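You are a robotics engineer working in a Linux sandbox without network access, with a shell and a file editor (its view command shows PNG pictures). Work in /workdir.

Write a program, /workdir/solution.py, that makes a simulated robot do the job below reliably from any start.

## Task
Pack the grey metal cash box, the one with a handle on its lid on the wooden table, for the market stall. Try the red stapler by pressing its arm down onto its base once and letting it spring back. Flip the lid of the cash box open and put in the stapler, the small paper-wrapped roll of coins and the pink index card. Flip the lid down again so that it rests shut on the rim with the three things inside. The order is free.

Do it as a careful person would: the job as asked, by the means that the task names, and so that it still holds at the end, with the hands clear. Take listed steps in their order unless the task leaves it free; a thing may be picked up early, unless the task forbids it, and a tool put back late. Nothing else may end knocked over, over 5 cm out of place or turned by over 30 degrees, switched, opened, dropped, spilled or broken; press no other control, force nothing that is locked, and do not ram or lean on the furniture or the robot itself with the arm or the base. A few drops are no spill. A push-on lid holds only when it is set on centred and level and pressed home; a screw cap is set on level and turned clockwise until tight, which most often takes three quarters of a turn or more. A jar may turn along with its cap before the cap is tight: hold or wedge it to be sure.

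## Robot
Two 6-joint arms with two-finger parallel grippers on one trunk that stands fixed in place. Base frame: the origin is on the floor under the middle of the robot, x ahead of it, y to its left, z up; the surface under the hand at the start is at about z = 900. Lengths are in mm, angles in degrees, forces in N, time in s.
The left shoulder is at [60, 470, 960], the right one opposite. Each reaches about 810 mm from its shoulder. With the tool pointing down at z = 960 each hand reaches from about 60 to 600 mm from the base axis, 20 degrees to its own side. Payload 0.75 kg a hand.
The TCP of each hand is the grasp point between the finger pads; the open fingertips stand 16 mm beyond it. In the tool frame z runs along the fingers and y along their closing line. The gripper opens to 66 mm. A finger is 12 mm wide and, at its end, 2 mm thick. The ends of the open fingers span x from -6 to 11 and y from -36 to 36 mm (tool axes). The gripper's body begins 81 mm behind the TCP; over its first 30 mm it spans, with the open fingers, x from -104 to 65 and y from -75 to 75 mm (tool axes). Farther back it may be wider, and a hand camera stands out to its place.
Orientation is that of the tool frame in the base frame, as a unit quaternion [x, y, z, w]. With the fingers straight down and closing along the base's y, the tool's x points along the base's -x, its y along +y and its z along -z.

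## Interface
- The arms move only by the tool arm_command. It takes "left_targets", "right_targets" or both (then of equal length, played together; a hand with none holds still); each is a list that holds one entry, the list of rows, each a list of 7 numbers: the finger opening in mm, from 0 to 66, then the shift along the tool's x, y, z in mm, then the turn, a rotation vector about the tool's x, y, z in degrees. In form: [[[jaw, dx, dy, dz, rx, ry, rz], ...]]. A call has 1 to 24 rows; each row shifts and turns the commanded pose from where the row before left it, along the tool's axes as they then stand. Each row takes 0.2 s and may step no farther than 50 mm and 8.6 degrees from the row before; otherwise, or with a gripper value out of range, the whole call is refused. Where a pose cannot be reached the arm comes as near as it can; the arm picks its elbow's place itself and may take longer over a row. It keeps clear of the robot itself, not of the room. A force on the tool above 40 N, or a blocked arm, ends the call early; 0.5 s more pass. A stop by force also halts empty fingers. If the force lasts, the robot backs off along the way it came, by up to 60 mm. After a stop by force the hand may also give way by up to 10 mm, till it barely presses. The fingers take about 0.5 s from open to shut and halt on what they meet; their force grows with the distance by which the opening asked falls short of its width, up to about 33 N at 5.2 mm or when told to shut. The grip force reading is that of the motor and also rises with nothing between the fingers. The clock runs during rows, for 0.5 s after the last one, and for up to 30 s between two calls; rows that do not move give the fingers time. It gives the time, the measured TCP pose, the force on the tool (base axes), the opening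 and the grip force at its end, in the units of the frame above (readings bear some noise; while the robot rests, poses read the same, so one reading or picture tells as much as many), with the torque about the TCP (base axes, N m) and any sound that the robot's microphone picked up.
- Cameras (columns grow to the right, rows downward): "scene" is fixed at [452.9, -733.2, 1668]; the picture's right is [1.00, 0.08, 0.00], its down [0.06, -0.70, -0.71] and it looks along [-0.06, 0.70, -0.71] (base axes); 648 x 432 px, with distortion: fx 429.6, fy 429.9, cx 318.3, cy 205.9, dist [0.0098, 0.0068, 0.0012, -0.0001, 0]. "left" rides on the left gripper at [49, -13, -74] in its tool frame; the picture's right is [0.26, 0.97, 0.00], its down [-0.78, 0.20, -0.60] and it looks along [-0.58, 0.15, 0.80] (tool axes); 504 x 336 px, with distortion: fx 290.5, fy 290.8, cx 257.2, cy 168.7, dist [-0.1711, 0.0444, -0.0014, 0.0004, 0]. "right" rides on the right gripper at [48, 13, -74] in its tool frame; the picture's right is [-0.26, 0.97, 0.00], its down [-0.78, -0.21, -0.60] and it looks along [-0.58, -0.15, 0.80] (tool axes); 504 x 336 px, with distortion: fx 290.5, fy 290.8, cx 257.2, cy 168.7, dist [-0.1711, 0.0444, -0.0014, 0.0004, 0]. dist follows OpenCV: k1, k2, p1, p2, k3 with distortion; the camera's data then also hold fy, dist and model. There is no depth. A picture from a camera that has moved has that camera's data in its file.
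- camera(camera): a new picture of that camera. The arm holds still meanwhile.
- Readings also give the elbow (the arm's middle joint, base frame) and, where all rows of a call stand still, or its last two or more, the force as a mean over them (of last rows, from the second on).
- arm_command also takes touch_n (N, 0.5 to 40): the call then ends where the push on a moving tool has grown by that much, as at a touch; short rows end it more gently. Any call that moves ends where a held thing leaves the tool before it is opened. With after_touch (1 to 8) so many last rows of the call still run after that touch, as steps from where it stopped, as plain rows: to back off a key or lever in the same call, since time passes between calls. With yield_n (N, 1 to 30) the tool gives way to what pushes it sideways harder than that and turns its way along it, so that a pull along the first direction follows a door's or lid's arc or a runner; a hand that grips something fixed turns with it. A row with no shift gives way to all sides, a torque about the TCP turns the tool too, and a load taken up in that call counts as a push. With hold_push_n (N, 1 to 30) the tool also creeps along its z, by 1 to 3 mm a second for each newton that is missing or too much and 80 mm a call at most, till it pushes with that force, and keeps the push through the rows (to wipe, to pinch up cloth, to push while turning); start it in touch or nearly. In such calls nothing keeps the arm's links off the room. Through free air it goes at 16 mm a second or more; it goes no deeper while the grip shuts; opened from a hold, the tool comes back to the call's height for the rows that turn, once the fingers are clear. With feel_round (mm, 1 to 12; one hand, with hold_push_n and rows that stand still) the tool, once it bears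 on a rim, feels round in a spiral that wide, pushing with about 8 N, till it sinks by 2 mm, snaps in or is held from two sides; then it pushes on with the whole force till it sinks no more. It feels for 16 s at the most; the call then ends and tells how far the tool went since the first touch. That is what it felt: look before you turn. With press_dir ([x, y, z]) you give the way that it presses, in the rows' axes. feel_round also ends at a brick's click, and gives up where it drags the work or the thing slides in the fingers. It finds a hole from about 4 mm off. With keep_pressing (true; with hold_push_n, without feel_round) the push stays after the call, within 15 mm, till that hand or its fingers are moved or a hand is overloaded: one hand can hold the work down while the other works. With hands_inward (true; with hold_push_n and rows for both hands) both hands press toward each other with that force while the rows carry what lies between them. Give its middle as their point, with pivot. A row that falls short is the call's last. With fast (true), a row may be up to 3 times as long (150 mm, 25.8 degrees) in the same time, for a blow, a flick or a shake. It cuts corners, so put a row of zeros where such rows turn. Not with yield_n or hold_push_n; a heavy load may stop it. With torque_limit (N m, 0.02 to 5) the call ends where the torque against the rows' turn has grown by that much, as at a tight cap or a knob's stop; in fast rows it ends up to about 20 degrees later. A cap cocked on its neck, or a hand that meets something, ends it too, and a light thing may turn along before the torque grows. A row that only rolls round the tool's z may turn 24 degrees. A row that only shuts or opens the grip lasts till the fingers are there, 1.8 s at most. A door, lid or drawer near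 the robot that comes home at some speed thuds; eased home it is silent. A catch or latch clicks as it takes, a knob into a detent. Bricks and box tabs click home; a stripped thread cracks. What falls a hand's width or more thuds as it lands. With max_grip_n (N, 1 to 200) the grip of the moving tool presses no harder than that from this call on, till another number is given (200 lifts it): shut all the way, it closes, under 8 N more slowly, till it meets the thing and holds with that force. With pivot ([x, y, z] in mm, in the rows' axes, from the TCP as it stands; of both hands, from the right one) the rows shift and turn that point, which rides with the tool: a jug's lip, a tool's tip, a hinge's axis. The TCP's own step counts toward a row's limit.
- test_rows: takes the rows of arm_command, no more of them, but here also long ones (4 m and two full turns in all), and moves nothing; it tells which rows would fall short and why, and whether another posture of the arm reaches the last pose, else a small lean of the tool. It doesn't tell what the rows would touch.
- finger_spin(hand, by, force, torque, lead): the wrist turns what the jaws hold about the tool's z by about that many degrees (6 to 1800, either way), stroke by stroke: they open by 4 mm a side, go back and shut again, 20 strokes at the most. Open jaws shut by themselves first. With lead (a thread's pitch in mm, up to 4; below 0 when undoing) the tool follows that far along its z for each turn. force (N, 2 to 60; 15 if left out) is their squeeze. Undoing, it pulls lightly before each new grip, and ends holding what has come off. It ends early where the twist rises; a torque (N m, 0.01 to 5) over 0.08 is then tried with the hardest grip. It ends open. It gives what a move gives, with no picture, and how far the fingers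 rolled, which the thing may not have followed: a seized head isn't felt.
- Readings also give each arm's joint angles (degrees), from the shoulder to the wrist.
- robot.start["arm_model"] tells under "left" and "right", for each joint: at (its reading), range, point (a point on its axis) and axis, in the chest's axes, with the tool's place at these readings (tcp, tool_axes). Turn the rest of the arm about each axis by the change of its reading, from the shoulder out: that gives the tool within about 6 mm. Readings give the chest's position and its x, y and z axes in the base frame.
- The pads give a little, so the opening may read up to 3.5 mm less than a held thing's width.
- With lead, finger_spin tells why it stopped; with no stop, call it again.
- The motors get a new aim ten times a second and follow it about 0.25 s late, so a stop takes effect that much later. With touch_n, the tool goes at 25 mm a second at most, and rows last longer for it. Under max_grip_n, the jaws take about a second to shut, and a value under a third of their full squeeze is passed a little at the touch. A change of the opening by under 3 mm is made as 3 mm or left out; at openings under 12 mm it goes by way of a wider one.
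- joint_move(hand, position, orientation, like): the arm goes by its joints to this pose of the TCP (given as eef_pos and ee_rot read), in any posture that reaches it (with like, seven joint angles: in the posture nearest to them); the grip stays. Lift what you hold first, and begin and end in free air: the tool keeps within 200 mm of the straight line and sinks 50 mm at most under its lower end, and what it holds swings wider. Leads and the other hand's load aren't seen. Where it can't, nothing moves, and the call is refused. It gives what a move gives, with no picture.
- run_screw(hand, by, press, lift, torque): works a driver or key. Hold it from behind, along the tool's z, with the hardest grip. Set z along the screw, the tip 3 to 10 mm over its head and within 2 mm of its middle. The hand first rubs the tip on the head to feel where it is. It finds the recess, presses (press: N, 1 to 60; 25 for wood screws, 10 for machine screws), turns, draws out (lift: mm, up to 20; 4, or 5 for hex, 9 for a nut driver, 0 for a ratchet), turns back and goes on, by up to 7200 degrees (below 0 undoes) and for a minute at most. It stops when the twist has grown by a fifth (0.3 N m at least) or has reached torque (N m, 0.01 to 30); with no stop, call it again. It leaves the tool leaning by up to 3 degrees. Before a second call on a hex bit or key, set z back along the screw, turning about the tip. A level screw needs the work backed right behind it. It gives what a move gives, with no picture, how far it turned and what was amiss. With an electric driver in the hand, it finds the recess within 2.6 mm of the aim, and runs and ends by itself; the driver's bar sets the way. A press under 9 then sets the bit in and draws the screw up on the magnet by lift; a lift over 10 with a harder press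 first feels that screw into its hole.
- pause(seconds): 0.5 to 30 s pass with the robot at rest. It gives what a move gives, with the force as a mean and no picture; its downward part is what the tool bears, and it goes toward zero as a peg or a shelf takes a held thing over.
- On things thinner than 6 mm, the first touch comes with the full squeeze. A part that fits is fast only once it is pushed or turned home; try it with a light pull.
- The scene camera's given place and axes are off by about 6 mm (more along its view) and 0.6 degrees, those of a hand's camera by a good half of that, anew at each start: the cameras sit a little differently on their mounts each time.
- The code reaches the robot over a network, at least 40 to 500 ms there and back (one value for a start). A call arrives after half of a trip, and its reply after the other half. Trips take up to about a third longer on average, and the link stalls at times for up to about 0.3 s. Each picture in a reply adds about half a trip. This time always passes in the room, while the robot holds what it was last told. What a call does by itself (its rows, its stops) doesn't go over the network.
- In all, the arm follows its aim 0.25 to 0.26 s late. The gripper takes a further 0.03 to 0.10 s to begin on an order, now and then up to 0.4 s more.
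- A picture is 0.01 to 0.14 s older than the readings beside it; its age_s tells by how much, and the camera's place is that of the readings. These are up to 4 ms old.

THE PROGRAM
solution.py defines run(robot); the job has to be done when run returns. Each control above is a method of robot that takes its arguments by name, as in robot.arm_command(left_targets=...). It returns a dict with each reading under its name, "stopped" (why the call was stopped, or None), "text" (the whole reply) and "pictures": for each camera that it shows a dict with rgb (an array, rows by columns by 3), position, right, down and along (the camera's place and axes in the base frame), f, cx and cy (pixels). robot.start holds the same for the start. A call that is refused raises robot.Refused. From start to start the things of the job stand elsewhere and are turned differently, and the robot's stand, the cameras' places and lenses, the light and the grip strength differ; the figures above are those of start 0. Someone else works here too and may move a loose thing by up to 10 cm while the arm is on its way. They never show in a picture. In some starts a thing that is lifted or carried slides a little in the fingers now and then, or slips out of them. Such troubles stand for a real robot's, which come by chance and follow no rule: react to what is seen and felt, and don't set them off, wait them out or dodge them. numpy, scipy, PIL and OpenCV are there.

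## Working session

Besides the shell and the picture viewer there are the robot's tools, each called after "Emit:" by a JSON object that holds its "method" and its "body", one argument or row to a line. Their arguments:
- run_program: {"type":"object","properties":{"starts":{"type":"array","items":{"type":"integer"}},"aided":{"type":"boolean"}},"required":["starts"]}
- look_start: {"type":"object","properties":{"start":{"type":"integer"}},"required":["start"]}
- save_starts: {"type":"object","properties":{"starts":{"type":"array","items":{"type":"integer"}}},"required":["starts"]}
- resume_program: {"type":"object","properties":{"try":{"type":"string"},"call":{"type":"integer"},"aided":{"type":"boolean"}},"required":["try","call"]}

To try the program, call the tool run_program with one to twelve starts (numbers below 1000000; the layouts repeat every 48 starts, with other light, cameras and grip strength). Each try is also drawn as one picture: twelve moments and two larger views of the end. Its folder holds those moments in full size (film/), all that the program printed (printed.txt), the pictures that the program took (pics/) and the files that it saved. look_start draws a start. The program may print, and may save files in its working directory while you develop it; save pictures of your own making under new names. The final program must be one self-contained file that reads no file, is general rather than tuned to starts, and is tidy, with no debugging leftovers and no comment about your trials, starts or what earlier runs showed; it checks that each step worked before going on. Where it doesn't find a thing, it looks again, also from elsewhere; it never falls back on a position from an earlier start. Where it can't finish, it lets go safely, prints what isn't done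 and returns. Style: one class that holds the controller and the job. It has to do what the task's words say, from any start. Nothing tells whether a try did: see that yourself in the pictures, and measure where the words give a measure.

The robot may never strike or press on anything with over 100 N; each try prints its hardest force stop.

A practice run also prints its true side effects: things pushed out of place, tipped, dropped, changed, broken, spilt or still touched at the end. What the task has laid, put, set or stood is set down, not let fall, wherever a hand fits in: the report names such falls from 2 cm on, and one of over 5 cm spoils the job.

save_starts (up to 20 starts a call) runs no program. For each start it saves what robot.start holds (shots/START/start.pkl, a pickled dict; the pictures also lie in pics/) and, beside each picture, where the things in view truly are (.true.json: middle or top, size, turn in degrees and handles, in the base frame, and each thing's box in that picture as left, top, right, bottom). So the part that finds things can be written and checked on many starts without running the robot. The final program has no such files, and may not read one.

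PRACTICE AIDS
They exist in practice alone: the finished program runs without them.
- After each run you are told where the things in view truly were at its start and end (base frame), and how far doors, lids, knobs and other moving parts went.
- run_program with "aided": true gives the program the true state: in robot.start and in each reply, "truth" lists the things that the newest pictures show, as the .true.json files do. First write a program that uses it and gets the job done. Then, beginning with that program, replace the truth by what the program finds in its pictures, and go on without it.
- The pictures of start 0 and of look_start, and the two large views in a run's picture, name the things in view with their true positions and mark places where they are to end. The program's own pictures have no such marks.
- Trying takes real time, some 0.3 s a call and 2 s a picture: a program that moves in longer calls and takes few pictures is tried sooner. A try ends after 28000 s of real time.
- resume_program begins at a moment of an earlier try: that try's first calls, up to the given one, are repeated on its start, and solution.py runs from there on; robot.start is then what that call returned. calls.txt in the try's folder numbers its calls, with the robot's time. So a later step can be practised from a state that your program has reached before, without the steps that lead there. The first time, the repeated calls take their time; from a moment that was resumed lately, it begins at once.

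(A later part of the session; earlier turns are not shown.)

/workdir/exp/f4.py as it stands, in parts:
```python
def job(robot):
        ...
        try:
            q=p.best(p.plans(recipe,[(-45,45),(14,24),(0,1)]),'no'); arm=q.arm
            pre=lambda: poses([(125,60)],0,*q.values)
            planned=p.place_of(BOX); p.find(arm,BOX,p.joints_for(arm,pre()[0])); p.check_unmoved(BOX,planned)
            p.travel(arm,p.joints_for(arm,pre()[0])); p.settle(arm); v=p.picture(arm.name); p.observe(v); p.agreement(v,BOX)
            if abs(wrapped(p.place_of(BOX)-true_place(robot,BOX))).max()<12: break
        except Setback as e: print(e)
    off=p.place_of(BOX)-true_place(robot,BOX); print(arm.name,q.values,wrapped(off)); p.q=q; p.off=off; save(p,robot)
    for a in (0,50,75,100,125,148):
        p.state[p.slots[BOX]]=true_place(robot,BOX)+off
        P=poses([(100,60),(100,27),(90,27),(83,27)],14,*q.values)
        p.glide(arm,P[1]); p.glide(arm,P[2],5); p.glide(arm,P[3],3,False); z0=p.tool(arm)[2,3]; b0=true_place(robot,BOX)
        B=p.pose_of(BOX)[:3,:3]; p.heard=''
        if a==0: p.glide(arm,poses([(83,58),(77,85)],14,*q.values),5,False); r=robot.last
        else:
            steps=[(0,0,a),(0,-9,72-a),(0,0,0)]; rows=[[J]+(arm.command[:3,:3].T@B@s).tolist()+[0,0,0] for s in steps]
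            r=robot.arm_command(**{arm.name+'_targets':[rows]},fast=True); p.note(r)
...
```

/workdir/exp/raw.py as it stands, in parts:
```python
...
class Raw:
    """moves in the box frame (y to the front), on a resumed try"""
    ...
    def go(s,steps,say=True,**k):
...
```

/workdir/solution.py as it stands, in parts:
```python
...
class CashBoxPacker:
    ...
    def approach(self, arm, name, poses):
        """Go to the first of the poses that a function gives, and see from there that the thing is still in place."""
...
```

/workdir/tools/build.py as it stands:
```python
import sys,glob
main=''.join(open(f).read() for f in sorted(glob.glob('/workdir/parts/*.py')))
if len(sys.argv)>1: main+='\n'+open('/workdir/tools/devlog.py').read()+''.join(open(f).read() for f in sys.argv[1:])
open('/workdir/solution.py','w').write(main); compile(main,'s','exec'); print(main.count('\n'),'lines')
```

View /workdir/runs/022_start15/film.png

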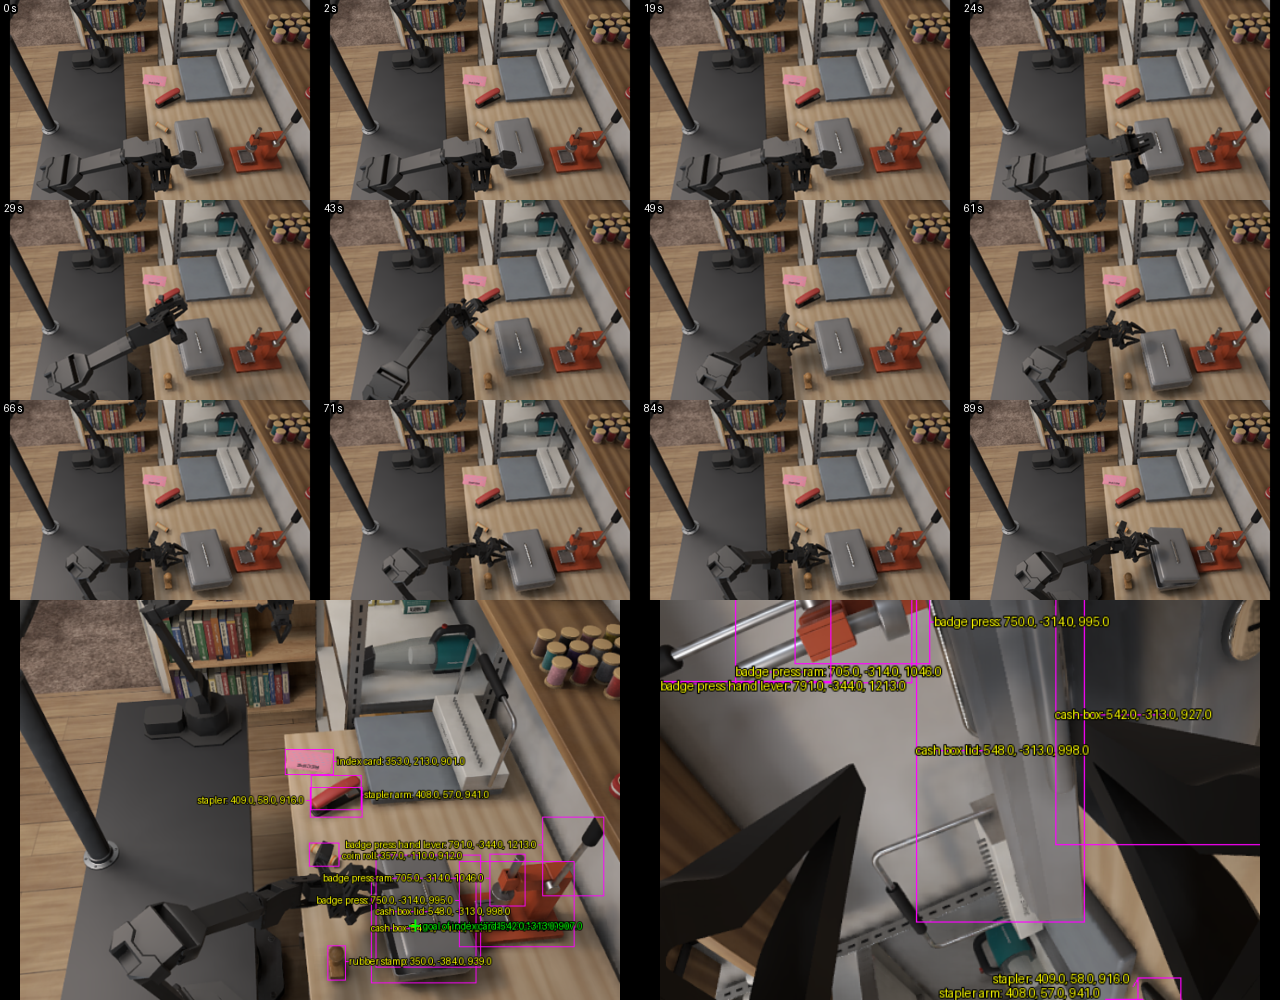

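```bash
cd /workdir; printf 'def run(robot):\n    robot.pause(seconds=0.5)\n' > solution.py
```

```text
(no output)
```

Emit:
{"method": "resume_program", "body": {
  "try": "022_start15",
  "call": 27
}}

```text
start 15: the program ran to its end; ended at 63 s after 1 calls; force stops 0; side effects: none; picture: runs/023_start15/film.png
truly, at the start (base frame, mm): stapler arm middle [408.0, 57.0, 941.0], turned to -0.0 degrees (shut 0.0, open 9.0); cash box lid middle [497.0, -247.0, 976.0], turned to -0.0 degrees (shut 0.0, open 105.0); stapler middle [409.0, 58.0, 916.0], turned -154.0 degrees; cash box middle [499.0, -247.0, 926.0], turned -88.0 degrees; coin roll middle [357.0, -110.0, 912.0], turned -44.0 degrees; index card middle [353.0, 213.0, 901.0], turned 164.0 degrees; rubber stamp middle [350.0, -384.0, 939.0], turned 90.0 degrees; postal scale middle [420.0, -710.0, 909.0], turned -90.0 degrees; postal scale tare button middle [334.0, -765.0, 919.0], slid to -0.0 (shut 0.0, open 2.0); badge press ram middle [705.0, -314.0, 1046.0], slid to -0.0 (shut 0.0, open 75.0)
truly, at the end (base frame, mm): stapler arm middle [408.0, 57.0, 941.0], turned to -0.0 degrees (shut 0.0, open 9.0); cash box lid middle [514.0, -312.0, 976.0], turned to -0.0 degrees (shut 0.0, open 105.0); stapler middle [409.0, 58.0, 916.0], turned -154.0 degrees; cash box middle [516.0, -312.0, 927.0], turned -88.0 degrees; coin roll middle [357.0, -110.0, 912.0], turned -44.0 degrees; index card middle [353.0, 213.0, 901.0], turned 164.0 degrees; rubber stamp middle [350.0, -384.0, 939.0], turned 90.0 degrees; badge press ram middle [705.0, -314.0, 1046.0], slid to -0.0 (shut 0.0, open 75.0); badge press middle [750.0, -314.0, 995.0], turned -90.0 degrees
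truly, parts that move: stapler arm turns from 0 (shut) to 9 (open) degrees: -0 at the start, -0 to -0 on the way, -0 at the end; cash box lid turns from 0 (shut) to 105 (open) degrees: -0 at the start, -0 to -0 on the way, -0 at the end; postal scale tare button slides from 0 (shut) to 2 (open) mm: -0 at the start, -0 to -0 on the way, -0 at the end; badge press ram slides from 0 (shut) to 75 (open) mm: -0 at the start, -0 to -0 on the way, -0 at the end; binding punch punch lever turns from 0 (shut) to 70 (open) degrees: -0 at the start, -0 to -0 on the way, -0 at the end; badge press hand lever turns from 0 (shut) to 85 (open) degrees: -0 at the start, -0 to -0 on the way, -0 at the end
```

Emit:
{"method": "resume_program", "body": {
  "try": "022_start15",
  "call": 33
}}

```text
start 15: the program ran to its end; ended at 74 s after 1 calls; force stops 0; side effects: none; picture: runs/024_start15/film.png
truly, at the start (base frame, mm): stapler arm middle [408.0, 57.0, 941.0], turned to -0.0 degrees (shut 0.0, open 9.0); cash box lid middle [497.0, -247.0, 976.0], turned to -0.0 degrees (shut 0.0, open 105.0); stapler middle [409.0, 58.0, 916.0], turned -154.0 degrees; cash box middle [499.0, -247.0, 926.0], turned -88.0 degrees; coin roll middle [357.0, -110.0, 912.0], turned -44.0 degrees; index card middle [353.0, 213.0, 901.0], turned 164.0 degrees; rubber stamp middle [350.0, -384.0, 939.0], turned 90.0 degrees; postal scale middle [420.0, -710.0, 909.0], turned -90.0 degrees; postal scale tare button middle [334.0, -765.0, 919.0], slid to -0.0 (shut 0.0, open 2.0); badge press ram middle [705.0, -314.0, 1046.0], slid to -0.0 (shut 0.0, open 75.0)
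truly, at the end (base frame, mm): stapler arm middle [408.0, 57.0, 941.0], turned to -0.0 degrees (shut 0.0, open 9.0); cash box lid middle [526.0, -314.0, 976.0], turned to -0.0 degrees (shut 0.0, open 105.0); stapler middle [409.0, 58.0, 916.0], turned -154.0 degrees; cash box middle [528.0, -314.0, 927.0], turned -87.0 degrees; coin roll middle [357.0, -110.0, 912.0], turned -44.0 degrees; index card middle [353.0, 213.0, 901.0], turned 164.0 degrees; rubber stamp middle [350.0, -384.0, 939.0], turned 90.0 degrees; badge press ram middle [705.0, -314.0, 1046.0], slid to -0.0 (shut 0.0, open 75.0); badge press middle [750.0, -314.0, 995.0], turned -90.0 degrees; badge press hand lever middle [791.0, -344.0, 1213.0], turned to -0.0 degrees (shut 0.0, open 85.0)
truly, parts that move: stapler arm turns from 0 (shut) to 9 (open) degrees: -0 at the start, -0 to -0 on the way, -0 at the end; cash box lid turns from 0 (shut) to 105 (open) degrees: -0 at the start, -0 to 0.1 on the way, -0 at the end; postal scale tare button slides from 0 (shut) to 2 (open) mm: -0 at the start, -0 to -0 on the way, -0 at the end; badge press ram slides from 0 (shut) to 75 (open) mm: -0 at the start, -0 to -0 on the way, -0 at the end; badge press hand lever turns from 0 (shut) to 85 (open) degrees: -0 at the start, -0 to -0 on the way, -0 at the end
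```

Emit:
{"method": "resume_program", "body": {
  "try": "022_start15",
  "call": 39
}}

```text
start 15: the program ran to its end; ended at 84 s after 1 calls; force stops 0; side effects: none; picture: runs/025_start15/film.png
truly, at the start (base frame, mm): stapler arm middle [408.0, 57.0, 941.0], turned to -0.0 degrees (shut 0.0, open 9.0); cash box lid middle [497.0, -247.0, 976.0], turned to -0.0 degrees (shut 0.0, open 105.0); stapler middle [409.0, 58.0, 916.0], turned -154.0 degrees; cash box middle [499.0, -247.0, 926.0], turned -88.0 degrees; coin roll middle [357.0, -110.0, 912.0], turned -44.0 degrees; index card middle [353.0, 213.0, 901.0], turned 164.0 degrees; rubber stamp middle [350.0, -384.0, 939.0], turned 90.0 degrees; postal scale middle [420.0, -710.0, 909.0], turned -90.0 degrees; postal scale tare button middle [334.0, -765.0, 919.0], slid to -0.0 (shut 0.0, open 2.0); badge press ram middle [705.0, -314.0, 1046.0], slid to -0.0 (shut 0.0, open 75.0)
truly, at the end (base frame, mm): stapler arm middle [408.0, 57.0, 941.0], turned to -0.0 degrees (shut 0.0, open 9.0); cash box lid middle [535.0, -314.0, 976.0], turned to -0.0 degrees (shut 0.0, open 105.0); stapler middle [409.0, 58.0, 916.0], turned -154.0 degrees; cash box middle [537.0, -314.0, 927.0], turned -87.0 degrees; coin roll middle [357.0, -110.0, 912.0], turned -44.0 degrees; index card middle [353.0, 213.0, 901.0], turned 164.0 degrees; rubber stamp middle [350.0, -384.0, 939.0], turned 90.0 degrees; badge press ram middle [705.0, -314.0, 1046.0], slid to -0.0 (shut 0.0, open 75.0); badge press middle [750.0, -314.0, 995.0], turned -90.0 degrees; badge press hand lever middle [791.0, -344.0, 1213.0], turned to -0.0 degrees (shut 0.0, open 85.0)
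truly, parts that move: stapler arm turns from 0 (shut) to 9 (open) degrees: -0 at the start, -0 to -0 on the way, -0 at the end; cash box lid turns from 0 (shut) to 105 (open) degrees: -0 at the start, -0 to 0.1 on the way, -0 at the end; postal scale tare button slides from 0 (shut) to 2 (open) mm: -0 at the start, -0 to -0 on the way, -0 at the end; badge press ram slides from 0 (shut) to 75 (open) mm: -0 at the start, -0 to -0 on the way, -0 at the end; badge press hand lever turns from 0 (shut) to 85 (open) degrees: -0 at the start, -0 to -0 on the way, -0 at the end
```

```bash
cd /workdir
cat > exp/j3.py <<'EOF'
def run(robot):
    a=Raw(robot,'right',0)
    a.go([(0,0,10)]*6)
    for A in (60,80,100,120):
        a.go([(0,0,10),(0,0,10)]); 
        r=a.go([(0,0,-A),(0,0,A),(0,0,0)],fast=True); 
        print(r['text'][:150].replace('\n',' '))
        if a.lid>3 or r['stopped']: break
EOF
cat exp/raw.py exp/j3.py > solution.py
```

```text
(no output)
```

Emit:
{"method": "resume_program", "body": {
  "try": "015_start16",
  "call": 30,
  "aided": true
}}

```text
start 16: the program ran to its end; ended at 68 s after 3 calls; force stops 2, the hardest at 40 N; side effects: cash box lid is still touched; picture: runs/026_start16/film.png
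truly, at the start (base frame, mm): stapler arm middle [331.0, -25.0, 941.0], turned to -0.0 degrees (shut 0.0, open 9.0); cash box lid middle [573.0, -194.0, 976.0], turned to -0.0 degrees (shut 0.0, open 105.0); stapler middle [331.0, -24.0, 916.0], turned -80.0 degrees; cash box middle [573.0, -196.0, 926.0], turned -174.0 degrees; coin roll middle [331.0, -316.0, 912.0], turned 98.0 degrees; index card middle [388.0, 156.0, 901.0], turned 101.0 degrees; rubber stamp middle [350.0, -478.0, 939.0], turned 90.0 degrees; badge press ram middle [705.0, -408.0, 1046.0], slid to -0.0 (shut 0.0, open 75.0); postal scale middle [420.0, -810.0, 909.0], turned -90.0 degrees
truly, at the end (base frame, mm): stapler arm middle [331.0, -25.0, 941.0], turned to -0.0 degrees (shut 0.0, open 9.0); cash box lid middle [568.0, -194.0, 1000.0], turned to 0.1 degrees (shut 0.0, open 105.0); stapler middle [331.0, -24.0, 916.0], turned -80.0 degrees; cash box middle [568.0, -198.0, 950.0], turned -172.0 degrees; coin roll middle [331.0, -316.0, 912.0], turned 98.0 degrees; index card middle [388.0, 156.0, 901.0], turned 101.0 degrees; badge press ram middle [705.0, -408.0, 1046.0], slid to -0.0 (shut 0.0, open 75.0); badge press middle [750.0, -408.0, 995.0], turned -90.0 degrees; binding punch middle [675.0, 102.0, 942.0], turned -90.0 degrees; badge press hand lever middle [791.0, -438.0, 1213.0], turned to -0.0 degrees (shut 0.0, open 85.0); binding punch punch lever middle [809.0, 102.0, 1138.0], turned to -0.0 degrees (shut 0.0, open 70.0)
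truly, parts that move: stapler arm turns from 0 (shut) to 9 (open) degrees: -0 at the start, -0 to -0 on the way, -0 at the end; cash box lid turns from 0 (shut) to 105 (open) degrees: -0 at the start, -0 to 0.1 on the way, 0.1 at the end; badge press ram slides from 0 (shut) to 75 (open) mm: -0 at the start, -0 to -0 on the way, -0 at the end; badge press hand lever turns from 0 (shut) to 85 (open) degrees: -0 at the start, -0 to -0 on the way, -0 at the end; binding punch punch lever turns from 0 (shut) to 70 (open) degrees: -0 at the start, -0 to -0 on the way, -0 at the end
[(0,0,10),(0,0,10),(0,0,10),(0,0,10),(0, d [-3.6 -0.8 26.4] F [-28 -15 -23] w 7.8 lid 0.1 [-4 -1 25] -173.0 1  
[(0,0,10),(0,0,10)] d [-2.4  0.1 39.1] F [ 1  0 -5] w 7.8 lid 0.1 [-4  0 38] -173.0 2  stopped in row 2 (right hand): the force on the tool passed its limit 
[(0,0,-60),(0,0,60),(0,0,0)] d [-3.9 -0.2 23.8] F [ 1  1 -5] w 7.8 lid 0.1 [-5 -1 23] -172.0 2  stopped in row 3 (right hand): the force on the tool passed its limit 
time: 67.6 left_eef_pos: [301.3, 469.8, 1156.6] left_ee_rot: [-0.001, 1.0, 0.0, -0.005] left_ft_force: [-0.9, 1.8, -1.2] left_torque: [-0.08, -0.3, -0
```

```bash
cd /workdir; sed -i 's/for a in (0,50,75,100,125,148):/for a in (0,75,100,125,148):/' exp/f4.py; python3 tools/build.py exp/f4.py
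```

```text
1484 lines
```

Emit:
{"method": "run_program", "body": {
  "starts": [72,120,168,216,264,312,360,408,456,504],
  "aided": true
}}

```text
start 72: the program ran to its end; ended at 95 s after 45 calls; force stops 0; side effects: none; picture: runs/027_start72/film.png
truly, at the start (base frame, mm): stapler arm middle [433.0, 118.0, 941.0], turned to -0.0 degrees (shut 0.0, open 9.0); cash box lid middle [490.0, -80.0, 976.0], turned to -0.0 degrees (shut 0.0, open 105.0); stapler middle [434.0, 117.0, 916.0], turned 138.0 degrees; cash box middle [490.0, -78.0, 926.0], turned -3.0 degrees; coin roll middle [410.0, -239.0, 912.0], turned 27.0 degrees; index card middle [437.0, 279.0, 901.0], turned 164.0 degrees; rubber stamp middle [400.0, -330.0, 939.0], turned 90.0 degrees; postal scale tare button middle [384.0, -615.0, 919.0], slid to -0.0 (shut 0.0, open 2.0); postal scale middle [470.0, -560.0, 909.0], turned -90.0 degrees; microwave door middle [56.0, -658.0, 1001.0], turned to 0.0 degrees (shut 0.0, open 100.0); outgoing parcel middle [500.0, -800.0, 934.0], turned 90.0 degrees
truly, at the end (base frame, mm): stapler arm middle [433.0, 118.0, 941.0], turned to -0.0 degrees (shut 0.0, open 9.0); cash box lid middle [559.0, -70.0, 976.0], turned to -0.0 degrees (shut 0.0, open 105.0); stapler middle [434.0, 117.0, 916.0], turned 138.0 degrees; cash box middle [559.0, -68.0, 927.0], turned -3.0 degrees; coin roll middle [410.0, -239.0, 912.0], turned 27.0 degrees; index card middle [437.0, 279.0, 901.0], turned 164.0 degrees; rubber stamp middle [400.0, -330.0, 939.0], turned 90.0 degrees; badge press ram middle [755.0, -260.0, 1046.0], slid to -0.0 (shut 0.0, open 75.0); badge press middle [800.0, -260.0, 995.0], turned -90.0 degrees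; badge press hand lever middle [841.0, -290.0, 1213.0], turned to -0.0 degrees (shut 0.0, open 85.0)
truly, parts that move: stapler arm turns from 0 (shut) to 9 (open) degrees: -0 at the start, -0 to -0 on the way, -0 at the end; cash box lid turns from 0 (shut) to 105 (open) degrees: -0 at the start, -0 to -0 on the way, -0 at the end; postal scale tare button slides from 0 (shut) to 2 (open) mm: -0 at the start, -0 to -0 on the way, -0 at the end; microwave door turns from 0 (shut) to 100 (open) degrees: 0 at the start, 0 to 0 on the way, 0 at the end; badge press ram slides from 0 (shut) to 75 (open) mm: -0 at the start, -0 to -0 on the way, -0 at the end; badge press hand lever turns from 0 (shut) to 85 (open) degrees: -0 at the start, -0 to -0 on the way, -0 at the end
no
no
right [-5.2 23.4  0.8] [-71.7 -10.1   0. ]
saved at call 20
0 dz 58 lid -0.0 tilt 0 moved [0. 0.]  t57.4
75 dz 56 lid -0.0 tilt 0 moved [0. 0.]  t66.5
100 dz 67 lid -0.0 tilt 0 moved [0. 0.]  t75.2
125 dz 79 lid -0.0 tilt 0 moved [0. 0.]  t84.2
148 dz 77 lid -0.0 tilt 0 moved [0. 0.]  t93.4

start 120: the program ran to its end; ended at 71 s after 32 calls; force stops 0; side effects: cash box lid is still touched; picture: runs/027_start120/film.png
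truly, at the start (base frame, mm): stapler arm middle [433.0, 118.0, 941.0], turned to -0.0 degrees (shut 0.0, open 9.0); cash box lid middle [490.0, -80.0, 976.0], turned to -0.0 degrees (shut 0.0, open 105.0); stapler middle [434.0, 117.0, 916.0], turned 138.0 degrees; cash box middle [490.0, -78.0, 926.0], turned -3.0 degrees; coin roll middle [410.0, -239.0, 912.0], turned 27.0 degrees; index card middle [437.0, 279.0, 901.0], turned 164.0 degrees; rubber stamp middle [400.0, -330.0, 939.0], turned 90.0 degrees; postal scale tare button middle [384.0, -615.0, 919.0], slid to -0.0 (shut 0.0, open 2.0); postal scale middle [470.0, -560.0, 909.0], turned -90.0 degrees; microwave door middle [56.0, -658.0, 1001.0], turned to 0.0 degrees (shut 0.0, open 100.0); outgoing parcel middle [500.0, -800.0, 934.0], turned 90.0 degrees
truly, at the end (base frame, mm): stapler arm middle [433.0, 118.0, 941.0], turned to -0.0 degrees (shut 0.0, open 9.0); cash box lid middle [492.0, -66.0, 988.0], turned to 7.7 degrees (shut 0.0, open 105.0); stapler middle [434.0, 117.0, 916.0], turned 138.0 degrees; cash box middle [492.0, -68.0, 927.0], turned -4.0 degrees; index card middle [437.0, 279.0, 901.0], turned 164.0 degrees; rubber stamp middle [400.0, -330.0, 939.0], turned 90.0 degrees; badge press ram middle [755.0, -260.0, 1046.0], slid to -0.0 (shut 0.0, open 75.0); badge press middle [800.0, -260.0, 995.0], turned -90.0 degrees; postal scale middle [470.0, -560.0, 909.0], turned -90.0 degrees; badge press hand lever middle [841.0, -290.0, 1213.0], turned to -0.0 degrees (shut 0.0, open 85.0)
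truly, parts that move: stapler arm turns from 0 (shut) to 9 (open) degrees: -0 at the start, -0 to -0 on the way, -0 at the end; cash box lid turns from 0 (shut) to 105 (open) degrees: -0 at the start, -0 to 7.7 on the way, 7.7 at the end; postal scale tare button slides from 0 (shut) to 2 (open) mm: -0 at the start, -0 to -0 on the way, -0 at the end; microwave door turns from 0 (shut) to 100 (open) degrees: 0 at the start, 0 to 0 on the way, 0 at the end; badge press ram slides from 0 (shut) to 75 (open) mm: -0 at the start, -0 to -0 on the way, -0 at the end; badge press hand lever turns from 0 (shut) to 85 (open) degrees: -0 at the start, -0 to -0 on the way, -0 at the end
right [-2.5 22.1  0.7] [-0.5 -2.6 -1.1]
saved at call 22
0 dz 45 lid 0.2 tilt 6 moved [ 0.2 -3. ]  t59.8
75 dz 48 lid 7.7 tilt 0 moved [-0.6 -4.1]  t70.9

start 168: the program ran to its end; ended at 86 s after 44 calls; force stops 0; side effects: cash box lid is still touched; picture: runs/027_start168/film.png
truly, at the start (base frame, mm): stapler arm middle [433.0, 118.0, 941.0], turned to -0.0 degrees (shut 0.0, open 9.0); cash box lid middle [490.0, -80.0, 976.0], turned to -0.0 degrees (shut 0.0, open 105.0); stapler middle [434.0, 117.0, 916.0], turned 138.0 degrees; cash box middle [490.0, -78.0, 926.0], turned -3.0 degrees; coin roll middle [410.0, -239.0, 912.0], turned 27.0 degrees; index card middle [437.0, 279.0, 901.0], turned 164.0 degrees; rubber stamp middle [400.0, -330.0, 939.0], turned 90.0 degrees; postal scale tare button middle [384.0, -615.0, 919.0], slid to -0.0 (shut 0.0, open 2.0); postal scale middle [470.0, -560.0, 909.0], turned -90.0 degrees; microwave door middle [56.0, -658.0, 1001.0], turned to 0.0 degrees (shut 0.0, open 100.0); outgoing parcel middle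 [500.0, -800.0, 934.0], turned 90.0 degrees
truly, at the end (base frame, mm): stapler arm middle [433.0, 118.0, 941.0], turned to -0.0 degrees (shut 0.0, open 9.0); cash box lid middle [494.0, -56.0, 999.0], turned to 15.5 degrees (shut 0.0, open 105.0); stapler middle [434.0, 117.0, 916.0], turned 138.0 degrees; cash box middle [493.0, -63.0, 927.0], turned -2.0 degrees; coin roll middle [408.0, -237.0, 912.0], turned 30.0 degrees; index card middle [437.0, 279.0, 901.0], turned 164.0 degrees; rubber stamp middle [400.0, -330.0, 939.0], turned 90.0 degrees; badge press ram middle [755.0, -260.0, 1046.0], slid to -0.0 (shut 0.0, open 75.0); badge press middle [800.0, -260.0, 995.0], turned -90.0 degrees; badge press hand lever middle [841.0, -290.0, 1213.0], turned to -0.0 degrees (shut 0.0, open 85.0); postal scale middle [470.0, -560.0, 909.0], turned -90.0 degrees
truly, parts that move: stapler arm turns from 0 (shut) to 9 (open) degrees: -0 at the start, -0 to -0 on the way, -0 at the end; cash box lid turns from 0 (shut) to 105 (open) degrees: -0 at the start, -0 to 15.5 on the way, 15.5 at the end; postal scale tare button slides from 0 (shut) to 2 (open) mm: -0 at the start, -0 to -0 on the way, -0 at the end; microwave door turns from 0 (shut) to 100 (open) degrees: 0 at the start, 0 to 0 on the way, 0 at the end; badge press ram slides from 0 (shut) to 75 (open) mm: -0 at the start, -0 to -0 on the way, -0 at the end; badge press hand lever turns from 0 (shut) to 85 (open) degrees: -0 at the start, -0 to -0 on the way, -0 at the end
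right [ 0.5 17.5  0.9] [-5.  -3.3 -0.1]
saved at call 23
0 dz 48 lid 0.1 tilt 7 moved [ 1.2 -3.9]  t59.6
75 dz 45 lid 0.1 tilt 6 moved [-0.8 -3. ]  t69.0
100 dz 57 lid -0.0 tilt 0 moved [ 0.3 -6. ]  t78.1
125 dz 73 lid 15.5 tilt 0 moved [-1.9 -1.1]  t85.9

start 216: the program ran to its end; ended at 97 s after 46 calls; force stops 0; side effects: cash box lid is still touched; picture: runs/027_start216/film.png
truly, at the start (base frame, mm): stapler arm middle [433.0, 118.0, 941.0], turned to -0.0 degrees (shut 0.0, open 9.0); cash box lid middle [490.0, -80.0, 976.0], turned to -0.0 degrees (shut 0.0, open 105.0); stapler middle [434.0, 117.0, 916.0], turned 138.0 degrees; cash box middle [490.0, -78.0, 926.0], turned -3.0 degrees; coin roll middle [410.0, -239.0, 912.0], turned 27.0 degrees; index card middle [437.0, 279.0, 901.0], turned 164.0 degrees; rubber stamp middle [400.0, -330.0, 939.0], turned 90.0 degrees; postal scale tare button middle [384.0, -615.0, 919.0], slid to -0.0 (shut 0.0, open 2.0); postal scale middle [470.0, -560.0, 909.0], turned -90.0 degrees; microwave door middle [56.0, -658.0, 1001.0], turned to 0.0 degrees (shut 0.0, open 100.0); outgoing parcel middle [500.0, -800.0, 934.0], turned 90.0 degrees
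truly, at the end (base frame, mm): stapler arm middle [433.0, 118.0, 941.0], turned to -0.0 degrees (shut 0.0, open 9.0); cash box lid middle [495.0, -48.0, 1000.0], turned to 15.8 degrees (shut 0.0, open 105.0); stapler middle [434.0, 117.0, 916.0], turned 138.0 degrees; cash box middle [495.0, -55.0, 927.0], turned -1.0 degrees; coin roll middle [410.0, -239.0, 912.0], turned 27.0 degrees; index card middle [437.0, 279.0, 901.0], turned 164.0 degrees; rubber stamp middle [400.0, -330.0, 939.0], turned 90.0 degrees; badge press ram middle [755.0, -260.0, 1046.0], slid to -0.0 (shut 0.0, open 75.0); badge press middle [800.0, -260.0, 995.0], turned -90.0 degrees; badge press hand lever middle [841.0, -290.0, 1213.0], turned to -0.0 degrees (shut 0.0, open 85.0); postal scale middle [470.0, -560.0, 909.0], turned -90.0 degrees
truly, parts that move: stapler arm turns from 0 (shut) to 9 (open) degrees: -0 at the start, -0 to -0 on the way, -0 at the end; cash box lid turns from 0 (shut) to 105 (open) degrees: -0 at the start, -0 to 15.8 on the way, 15.8 at the end; postal scale tare button slides from 0 (shut) to 2 (open) mm: -0 at the start, -0 to -0 on the way, -0 at the end; microwave door turns from 0 (shut) to 100 (open) degrees: 0 at the start, 0 to 0 on the way, 0 at the end; badge press ram slides from 0 (shut) to 75 (open) mm: -0 at the start, -0 to -0 on the way, -0 at the end; badge press hand lever turns from 0 (shut) to 85 (open) degrees: -0 at the start, -0 to -0 on the way, -0 at the end
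right [ 5.6 19.4  0.9] [-3.8 -2.5 -0.2]
saved at call 19
0 dz 43 lid 0.1 tilt 6 moved [ 0.2 -3. ]  t56.3
75 dz 45 lid 0.1 tilt 6 moved [ 0.2 -4. ]  t67.2
100 dz 49 lid 0.0 tilt 8 moved [-1.6 -5.1]  t77.9
125 dz 69 lid -0.0 tilt 0 moved [-0.8 -3.1]  t88.3
148 dz 75 lid 15.8 tilt 0 moved [-1.8 -5.1]  t97.1

start 264: the program ran to its end; ended at 60 s after 29 calls; force stops 0; side effects: cash box lid is still touched; picture: runs/027_start264/film.png
truly, at the start (base frame, mm): stapler arm middle [433.0, 118.0, 941.0], turned to -0.0 degrees (shut 0.0, open 9.0); cash box lid middle [490.0, -80.0, 976.0], turned to -0.0 degrees (shut 0.0, open 105.0); stapler middle [434.0, 117.0, 916.0], turned 138.0 degrees; cash box middle [490.0, -78.0, 926.0], turned -3.0 degrees; coin roll middle [410.0, -239.0, 912.0], turned 27.0 degrees; index card middle [437.0, 279.0, 901.0], turned 164.0 degrees; rubber stamp middle [400.0, -330.0, 939.0], turned 90.0 degrees; postal scale tare button middle [384.0, -615.0, 919.0], slid to -0.0 (shut 0.0, open 2.0); postal scale middle [470.0, -560.0, 909.0], turned -90.0 degrees; microwave door middle [56.0, -658.0, 1001.0], turned to 0.0 degrees (shut 0.0, open 100.0); outgoing parcel middle [500.0, -800.0, 934.0], turned 90.0 degrees
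truly, at the end (base frame, mm): stapler arm middle [433.0, 118.0, 941.0], turned to -0.0 degrees (shut 0.0, open 9.0); cash box lid middle [491.0, -70.0, 989.0], turned to 8.1 degrees (shut 0.0, open 105.0); stapler middle [434.0, 117.0, 916.0], turned 138.0 degrees; cash box middle [491.0, -72.0, 927.0], turned -3.0 degrees; coin roll middle [410.0, -239.0, 912.0], turned 27.0 degrees; index card middle [437.0, 279.0, 901.0], turned 164.0 degrees; rubber stamp middle [400.0, -330.0, 939.0], turned 90.0 degrees; badge press ram middle [755.0, -260.0, 1046.0], slid to -0.0 (shut 0.0, open 75.0); badge press middle [800.0, -260.0, 995.0], turned -90.0 degrees; postal scale middle [470.0, -560.0, 909.0], turned -90.0 degrees; badge press hand lever middle [841.0, -290.0, 1213.0], turned to -0.0 degrees (shut 0.0, open 85.0)
truly, parts that move: stapler arm turns from 0 (shut) to 9 (open) degrees: -0 at the start, -0 to -0 on the way, -0 at the end; cash box lid turns from 0 (shut) to 105 (open) degrees: -0 at the start, -0 to 8.1 on the way, 8.1 at the end; postal scale tare button slides from 0 (shut) to 2 (open) mm: -0 at the start, -0 to -0 on the way, -0 at the end; microwave door turns from 0 (shut) to 100 (open) degrees: 0 at the start, 0 to 0 on the way, 0 at the end; badge press ram slides from 0 (shut) to 75 (open) mm: -0 at the start, -0 to -0 on the way, -0 at the end; badge press hand lever turns from 0 (shut) to 85 (open) degrees: -0 at the start, -0 to -0 on the way, -0 at the end
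right [ 0.5 17.5  0.9] [-2.6 -2.8 -0. ]
saved at call 19
0 dz 44 lid 0.1 tilt 6 moved [ 0.2 -3. ]  t50.4
75 dz 51 lid 8.1 tilt 0 moved [-0.8 -3. ]  t60.0

start 312: the program ran to its end; ended at 63 s after 27 calls; force stops 0; side effects: cash box lid is still touched; picture: runs/027_start312/film.png
truly, at the start (base frame, mm): stapler arm middle [433.0, 118.0, 941.0], turned to -0.0 degrees (shut 0.0, open 9.0); cash box lid middle [490.0, -80.0, 976.0], turned to -0.0 degrees (shut 0.0, open 105.0); stapler middle [434.0, 117.0, 916.0], turned 138.0 degrees; cash box middle [490.0, -78.0, 926.0], turned -3.0 degrees; coin roll middle [410.0, -239.0, 912.0], turned 27.0 degrees; index card middle [437.0, 279.0, 901.0], turned 164.0 degrees; rubber stamp middle [400.0, -330.0, 939.0], turned 90.0 degrees; postal scale tare button middle [384.0, -615.0, 919.0], slid to -0.0 (shut 0.0, open 2.0); postal scale middle [470.0, -560.0, 909.0], turned -90.0 degrees; microwave door middle [56.0, -658.0, 1001.0], turned to 0.0 degrees (shut 0.0, open 100.0); outgoing parcel middle [500.0, -800.0, 934.0], turned 90.0 degrees
truly, at the end (base frame, mm): stapler arm middle [433.0, 118.0, 941.0], turned to -0.0 degrees (shut 0.0, open 9.0); cash box lid middle [490.0, -72.0, 989.0], turned to 8.6 degrees (shut 0.0, open 105.0); stapler middle [434.0, 117.0, 916.0], turned 138.0 degrees; cash box middle [490.0, -74.0, 927.0], turned -3.0 degrees; coin roll middle [410.0, -239.0, 912.0], turned 27.0 degrees; index card middle [437.0, 279.0, 901.0], turned 164.0 degrees; rubber stamp middle [400.0, -330.0, 939.0], turned 90.0 degrees; badge press ram middle [755.0, -260.0, 1046.0], slid to -0.0 (shut 0.0, open 75.0); badge press middle [800.0, -260.0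, 995.0], turned -90.0 degrees; postal scale middle [470.0, -560.0, 909.0], turned -90.0 degrees; badge press hand lever middle [841.0, -290.0, 1213.0], turned to -0.0 degrees (shut 0.0, open 85.0)
truly, parts that move: stapler arm turns from 0 (shut) to 9 (open) degrees: -0 at the start, -0 to -0 on the way, -0 at the end; cash box lid turns from 0 (shut) to 105 (open) degrees: -0 at the start, -0 to 8.6 on the way, 8.6 at the end; postal scale tare button slides from 0 (shut) to 2 (open) mm: -0 at the start, -0 to -0 on the way, -0 at the end; microwave door turns from 0 (shut) to 100 (open) degrees: 0 at the start, 0 to 0 on the way, 0 at the end; badge press ram slides from 0 (shut) to 75 (open) mm: -0 at the start, -0 to -0 on the way, -0 at the end; badge press hand lever turns from 0 (shut) to 85 (open) degrees: -0 at the start, -0 to -0 on the way, -0 at the end
right [ 5.2 18.5  1. ] [-3.9 -3.  -0.4]
saved at call 23
0 dz 53 lid 8.6 tilt 0 moved [ 0.2 -4. ]  t62.4

start 360: the program ran to its end; ended at 83 s after 43 calls; force stops 0; side effects: cash box lid is still touched; picture: runs/027_start360/film.png
truly, at the start (base frame, mm): stapler arm middle [433.0, 118.0, 941.0], turned to -0.0 degrees (shut 0.0, open 9.0); cash box lid middle [490.0, -80.0, 976.0], turned to -0.0 degrees (shut 0.0, open 105.0); stapler middle [434.0, 117.0, 916.0], turned 138.0 degrees; cash box middle [490.0, -78.0, 926.0], turned -3.0 degrees; coin roll middle [410.0, -239.0, 912.0], turned 27.0 degrees; index card middle [437.0, 279.0, 901.0], turned 164.0 degrees; rubber stamp middle [400.0, -330.0, 939.0], turned 90.0 degrees; postal scale tare button middle [384.0, -615.0, 919.0], slid to -0.0 (shut 0.0, open 2.0); postal scale middle [470.0, -560.0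, 909.0], turned -90.0 degrees; microwave door middle [56.0, -658.0, 1001.0], turned to 0.0 degrees (shut 0.0, open 100.0); outgoing parcel middle [500.0, -800.0, 934.0], turned 90.0 degrees
truly, at the end (base frame, mm): stapler arm middle [433.0, 118.0, 941.0], turned to -0.0 degrees (shut 0.0, open 9.0); cash box lid middle [493.0, -49.0, 1001.0], turned to 16.9 degrees (shut 0.0, open 105.0); stapler middle [434.0, 117.0, 916.0], turned 138.0 degrees; cash box middle [492.0, -57.0, 927.0], turned -4.0 degrees; coin roll middle [410.0, -239.0, 912.0], turned 27.0 degrees; index card middle [437.0, 279.0, 901.0], turned 164.0 degrees; rubber stamp middle [400.0, -330.0, 939.0], turned 90.0 degrees; badge press ram middle [755.0, -260.0, 1046.0], slid to -0.0 (shut 0.0, open 75.0); badge press middle [800.0, -260.0, 995.0], turned -90.0 degrees; badge press hand lever middle [841.0, -290.0, 1213.0], turned to -0.0 degrees (shut 0.0, open 85.0); postal scale middle [470.0, -560.0, 909.0], turned -90.0 degrees
truly, parts that move: stapler arm turns from 0 (shut) to 9 (open) degrees: -0 at the start, -0 to -0 on the way, -0 at the end; cash box lid turns from 0 (shut) to 105 (open) degrees: -0 at the start, -0 to 16.9 on the way, 16.9 at the end; postal scale tare button slides from 0 (shut) to 2 (open) mm: -0 at the start, -0 to -0 on the way, -0 at the end; microwave door turns from 0 (shut) to 100 (open) degrees: 0 at the start, 0 to 0 on the way, 0 at the end; badge press ram slides from 0 (shut) to 75 (open) mm: -0 at the start, -0 to -0 on the way, -0 at the end; badge press hand lever turns from 0 (shut) to 85 (open) degrees: -0 at the start, -0 to -0 on the way, -0 at the end
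right [-5.3 23.3  1. ] [-2.2 -3.3 -1.1]
saved at call 22
0 dz 48 lid 0.1 tilt 7 moved [ 0.3 -4. ]  t55.5
75 dz 43 lid 0.1 tilt 6 moved [ 0.5 -6. ]  t65.3
100 dz 57 lid -0.0 tilt 0 moved [ 0.3 -3. ]  t74.8
125 dz 75 lid 16.9 tilt 0 moved [-0.5 -5.1]  t82.8

start 408: the program ran to its end; ended at 59 s after 31 calls; force stops 0; side effects: cash box lid is still touched; picture: runs/027_start408/film.png
truly, at the start (base frame, mm): stapler arm middle [433.0, 118.0, 941.0], turned to -0.0 degrees (shut 0.0, open 9.0); cash box lid middle [490.0, -80.0, 976.0], turned to -0.0 degrees (shut 0.0, open 105.0); stapler middle [434.0, 117.0, 916.0], turned 138.0 degrees; cash box middle [490.0, -78.0, 926.0], turned -3.0 degrees; coin roll middle [410.0, -239.0, 912.0], turned 27.0 degrees; index card middle [437.0, 279.0, 901.0], turned 164.0 degrees; rubber stamp middle [400.0, -330.0, 939.0], turned 90.0 degrees; postal scale tare button middle [384.0, -615.0, 919.0], slid to -0.0 (shut 0.0, open 2.0); postal scale middle [470.0, -560.0, 909.0], turned -90.0 degrees; microwave door middle [56.0, -658.0, 1001.0], turned to 0.0 degrees (shut 0.0, open 100.0); outgoing parcel middle [500.0, -800.0, 934.0], turned 90.0 degrees
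truly, at the end (base frame, mm): stapler arm middle [433.0, 118.0, 941.0], turned to -0.0 degrees (shut 0.0, open 9.0); cash box lid middle [491.0, -66.0, 990.0], turned to 9.2 degrees (shut 0.0, open 105.0); stapler middle [434.0, 117.0, 916.0], turned 138.0 degrees; cash box middle [491.0, -68.0, 927.0], turned -4.0 degrees; index card middle [437.0, 279.0, 901.0], turned 164.0 degrees; rubber stamp middle [400.0, -330.0, 939.0], turned 90.0 degrees; badge press ram middle [755.0, -260.0, 1046.0], slid to -0.0 (shut 0.0, open 75.0); badge press middle [800.0, -260.0, 995.0], turned -90.0 degrees; postal scale middle [470.0, -560.0, 909.0], turned -90.0 degrees; badge press hand lever middle [841.0, -290.0, 1213.0], turned to -0.0 degrees (shut 0.0, open 85.0)
truly, parts that move: stapler arm turns from 0 (shut) to 9 (open) degrees: -0 at the start, -0 to -0 on the way, -0 at the end; cash box lid turns from 0 (shut) to 105 (open) degrees: -0 at the start, -0 to 9.2 on the way, 9.2 at the end; postal scale tare button slides from 0 (shut) to 2 (open) mm: -0 at the start, -0 to -0 on the way, -0 at the end; microwave door turns from 0 (shut) to 100 (open) degrees: 0 at the start, 0 to 0 on the way, 0 at the end; badge press ram slides from 0 (shut) to 75 (open) mm: -0 at the start, -0 to -0 on the way, -0 at the end; badge press hand lever turns from 0 (shut) to 85 (open) degrees: -0 at the start, -0 to -0 on the way, -0 at the end
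right [-1.  22.2  0.9] [-3.5 -0.9 -1.3]
saved at call 21
0 dz 48 lid 0.2 tilt 7 moved [ 1.4 -4.9]  t49.6
75 dz 52 lid 9.2 tilt 0 moved [-0.6 -4.1]  t58.5

start 456: the program ran to its end; ended at 59 s after 29 calls; force stops 0; side effects: cash box lid is still touched; picture: runs/027_start456/film.png
truly, at the start (base frame, mm): stapler arm middle [433.0, 118.0, 941.0], turned to -0.0 degrees (shut 0.0, open 9.0); cash box lid middle [490.0, -80.0, 976.0], turned to -0.0 degrees (shut 0.0, open 105.0); stapler middle [434.0, 117.0, 916.0], turned 138.0 degrees; cash box middle [490.0, -78.0, 926.0], turned -3.0 degrees; coin roll middle [410.0, -239.0, 912.0], turned 27.0 degrees; index card middle [437.0, 279.0, 901.0], turned 164.0 degrees; rubber stamp middle [400.0, -330.0, 939.0], turned 90.0 degrees; postal scale tare button middle [384.0, -615.0, 919.0], slid to -0.0 (shut 0.0, open 2.0); postal scale middle [470.0, -560.0, 909.0], turned -90.0 degrees; microwave door middle [56.0, -658.0, 1001.0], turned to 0.0 degrees (shut 0.0, open 100.0); outgoing parcel middle [500.0, -800.0, 934.0], turned 90.0 degrees
truly, at the end (base frame, mm): stapler arm middle [433.0, 118.0, 941.0], turned to -0.0 degrees (shut 0.0, open 9.0); cash box lid middle [492.0, -65.0, 990.0], turned to 8.7 degrees (shut 0.0, open 105.0); stapler middle [434.0, 117.0, 916.0], turned 138.0 degrees; cash box middle [491.0, -67.0, 927.0], turned -4.0 degrees; coin roll middle [410.0, -239.0, 912.0], turned 27.0 degrees; index card middle [437.0, 279.0, 901.0], turned 164.0 degrees; rubber stamp middle [400.0, -330.0, 939.0], turned 90.0 degrees; badge press ram middle [755.0, -260.0, 1046.0], slid to -0.0 (shut 0.0, open 75.0); badge press middle [800.0, -260.0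, 995.0], turned -90.0 degrees; postal scale middle [470.0, -560.0, 909.0], turned -90.0 degrees; badge press hand lever middle [841.0, -290.0, 1213.0], turned to -0.0 degrees (shut 0.0, open 85.0)
truly, parts that move: stapler arm turns from 0 (shut) to 9 (open) degrees: -0 at the start, -0 to -0 on the way, -0 at the end; cash box lid turns from 0 (shut) to 105 (open) degrees: -0 at the start, -0 to 8.7 on the way, 8.7 at the end; postal scale tare button slides from 0 (shut) to 2 (open) mm: -0 at the start, -0 to -0 on the way, -0 at the end; microwave door turns from 0 (shut) to 100 (open) degrees: 0 at the start, 0 to 0 on the way, 0 at the end; badge press ram slides from 0 (shut) to 75 (open) mm: -0 at the start, -0 to -0 on the way, -0 at the end; badge press hand lever turns from 0 (shut) to 85 (open) degrees: -0 at the start, -0 to -0 on the way, -0 at the end
right [-0.3 21.2  0.8] [-3.2 -3.6 -0.4]
saved at call 19
0 dz 43 lid 0.2 tilt 6 moved [ 0.2 -3. ]  t49.8
75 dz 51 lid 8.7 tilt 0 moved [-0.6 -7. ]  t59.3

start 504: the program ran to its end; ended at 92 s after 45 calls; force stops 0; side effects: cash box lid is still touched; picture: runs/027_start504/film.png
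truly, at the start (base frame, mm): stapler arm middle [433.0, 118.0, 941.0], turned to -0.0 degrees (shut 0.0, open 9.0); cash box lid middle [490.0, -80.0, 976.0], turned to -0.0 degrees (shut 0.0, open 105.0); stapler middle [434.0, 117.0, 916.0], turned 138.0 degrees; cash box middle [490.0, -78.0, 926.0], turned -3.0 degrees; coin roll middle [410.0, -239.0, 912.0], turned 27.0 degrees; index card middle [437.0, 279.0, 901.0], turned 164.0 degrees; rubber stamp middle [400.0, -330.0, 939.0], turned 90.0 degrees; postal scale tare button middle [384.0, -615.0, 919.0], slid to -0.0 (shut 0.0, open 2.0); postal scale middle [470.0, -560.0, 909.0], turned -90.0 degrees; microwave door middle [56.0, -658.0, 1001.0], turned to 0.0 degrees (shut 0.0, open 100.0); outgoing parcel middle [500.0, -800.0, 934.0], turned 90.0 degrees
truly, at the end (base frame, mm): stapler arm middle [433.0, 118.0, 941.0], turned to -0.0 degrees (shut 0.0, open 9.0); cash box lid middle [493.0, -50.0, 999.0], turned to 15.1 degrees (shut 0.0, open 105.0); stapler middle [434.0, 117.0, 916.0], turned 138.0 degrees; cash box middle [493.0, -56.0, 927.0], turned -3.0 degrees; coin roll middle [410.0, -239.0, 912.0], turned 27.0 degrees; index card middle [437.0, 279.0, 901.0], turned 164.0 degrees; rubber stamp middle [400.0, -330.0, 939.0], turned 90.0 degrees; badge press ram middle [755.0, -260.0, 1046.0], slid to -0.0 (shut 0.0, open 75.0); badge press middle [800.0, -260.0, 995.0], turned -90.0 degrees; badge press hand lever middle [841.0, -290.0, 1213.0], turned to -0.0 degrees (shut 0.0, open 85.0); postal scale middle [470.0, -560.0, 909.0], turned -90.0 degrees
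truly, parts that move: stapler arm turns from 0 (shut) to 9 (open) degrees: -0 at the start, -0 to -0 on the way, -0 at the end; cash box lid turns from 0 (shut) to 105 (open) degrees: -0 at the start, -0 to 15.2 on the way, 15.1 at the end; postal scale tare button slides from 0 (shut) to 2 (open) mm: -0 at the start, -0 to -0 on the way, -0 at the end; microwave door turns from 0 (shut) to 100 (open) degrees: 0 at the start, 0 to 0 on the way, 0 at the end; badge press ram slides from 0 (shut) to 75 (open) mm: -0 at the start, -0 to -0 on the way, -0 at the end; badge press hand lever turns from 0 (shut) to 85 (open) degrees: -0 at the start, -0 to -0 on the way, -0 at the end
right [ 1.9 19.   0.8] [-6.3 -2.8 -0. ]
saved at call 19
0 dz 45 lid 0.1 tilt 6 moved [ 0.2 -3. ]  t55.3
75 dz 46 lid 0.0 tilt 7 moved [ 0.2 -3. ]  t65.8
100 dz 59 lid -0.0 tilt 0 moved [-0.5 -7.1]  t75.3
125 dz 73 lid -0.0 tilt 0 moved [-0.7 -4.1]  t83.4
148 dz 73 lid 15.2 tilt 0 moved [-0.9 -1.1]  t91.8
```

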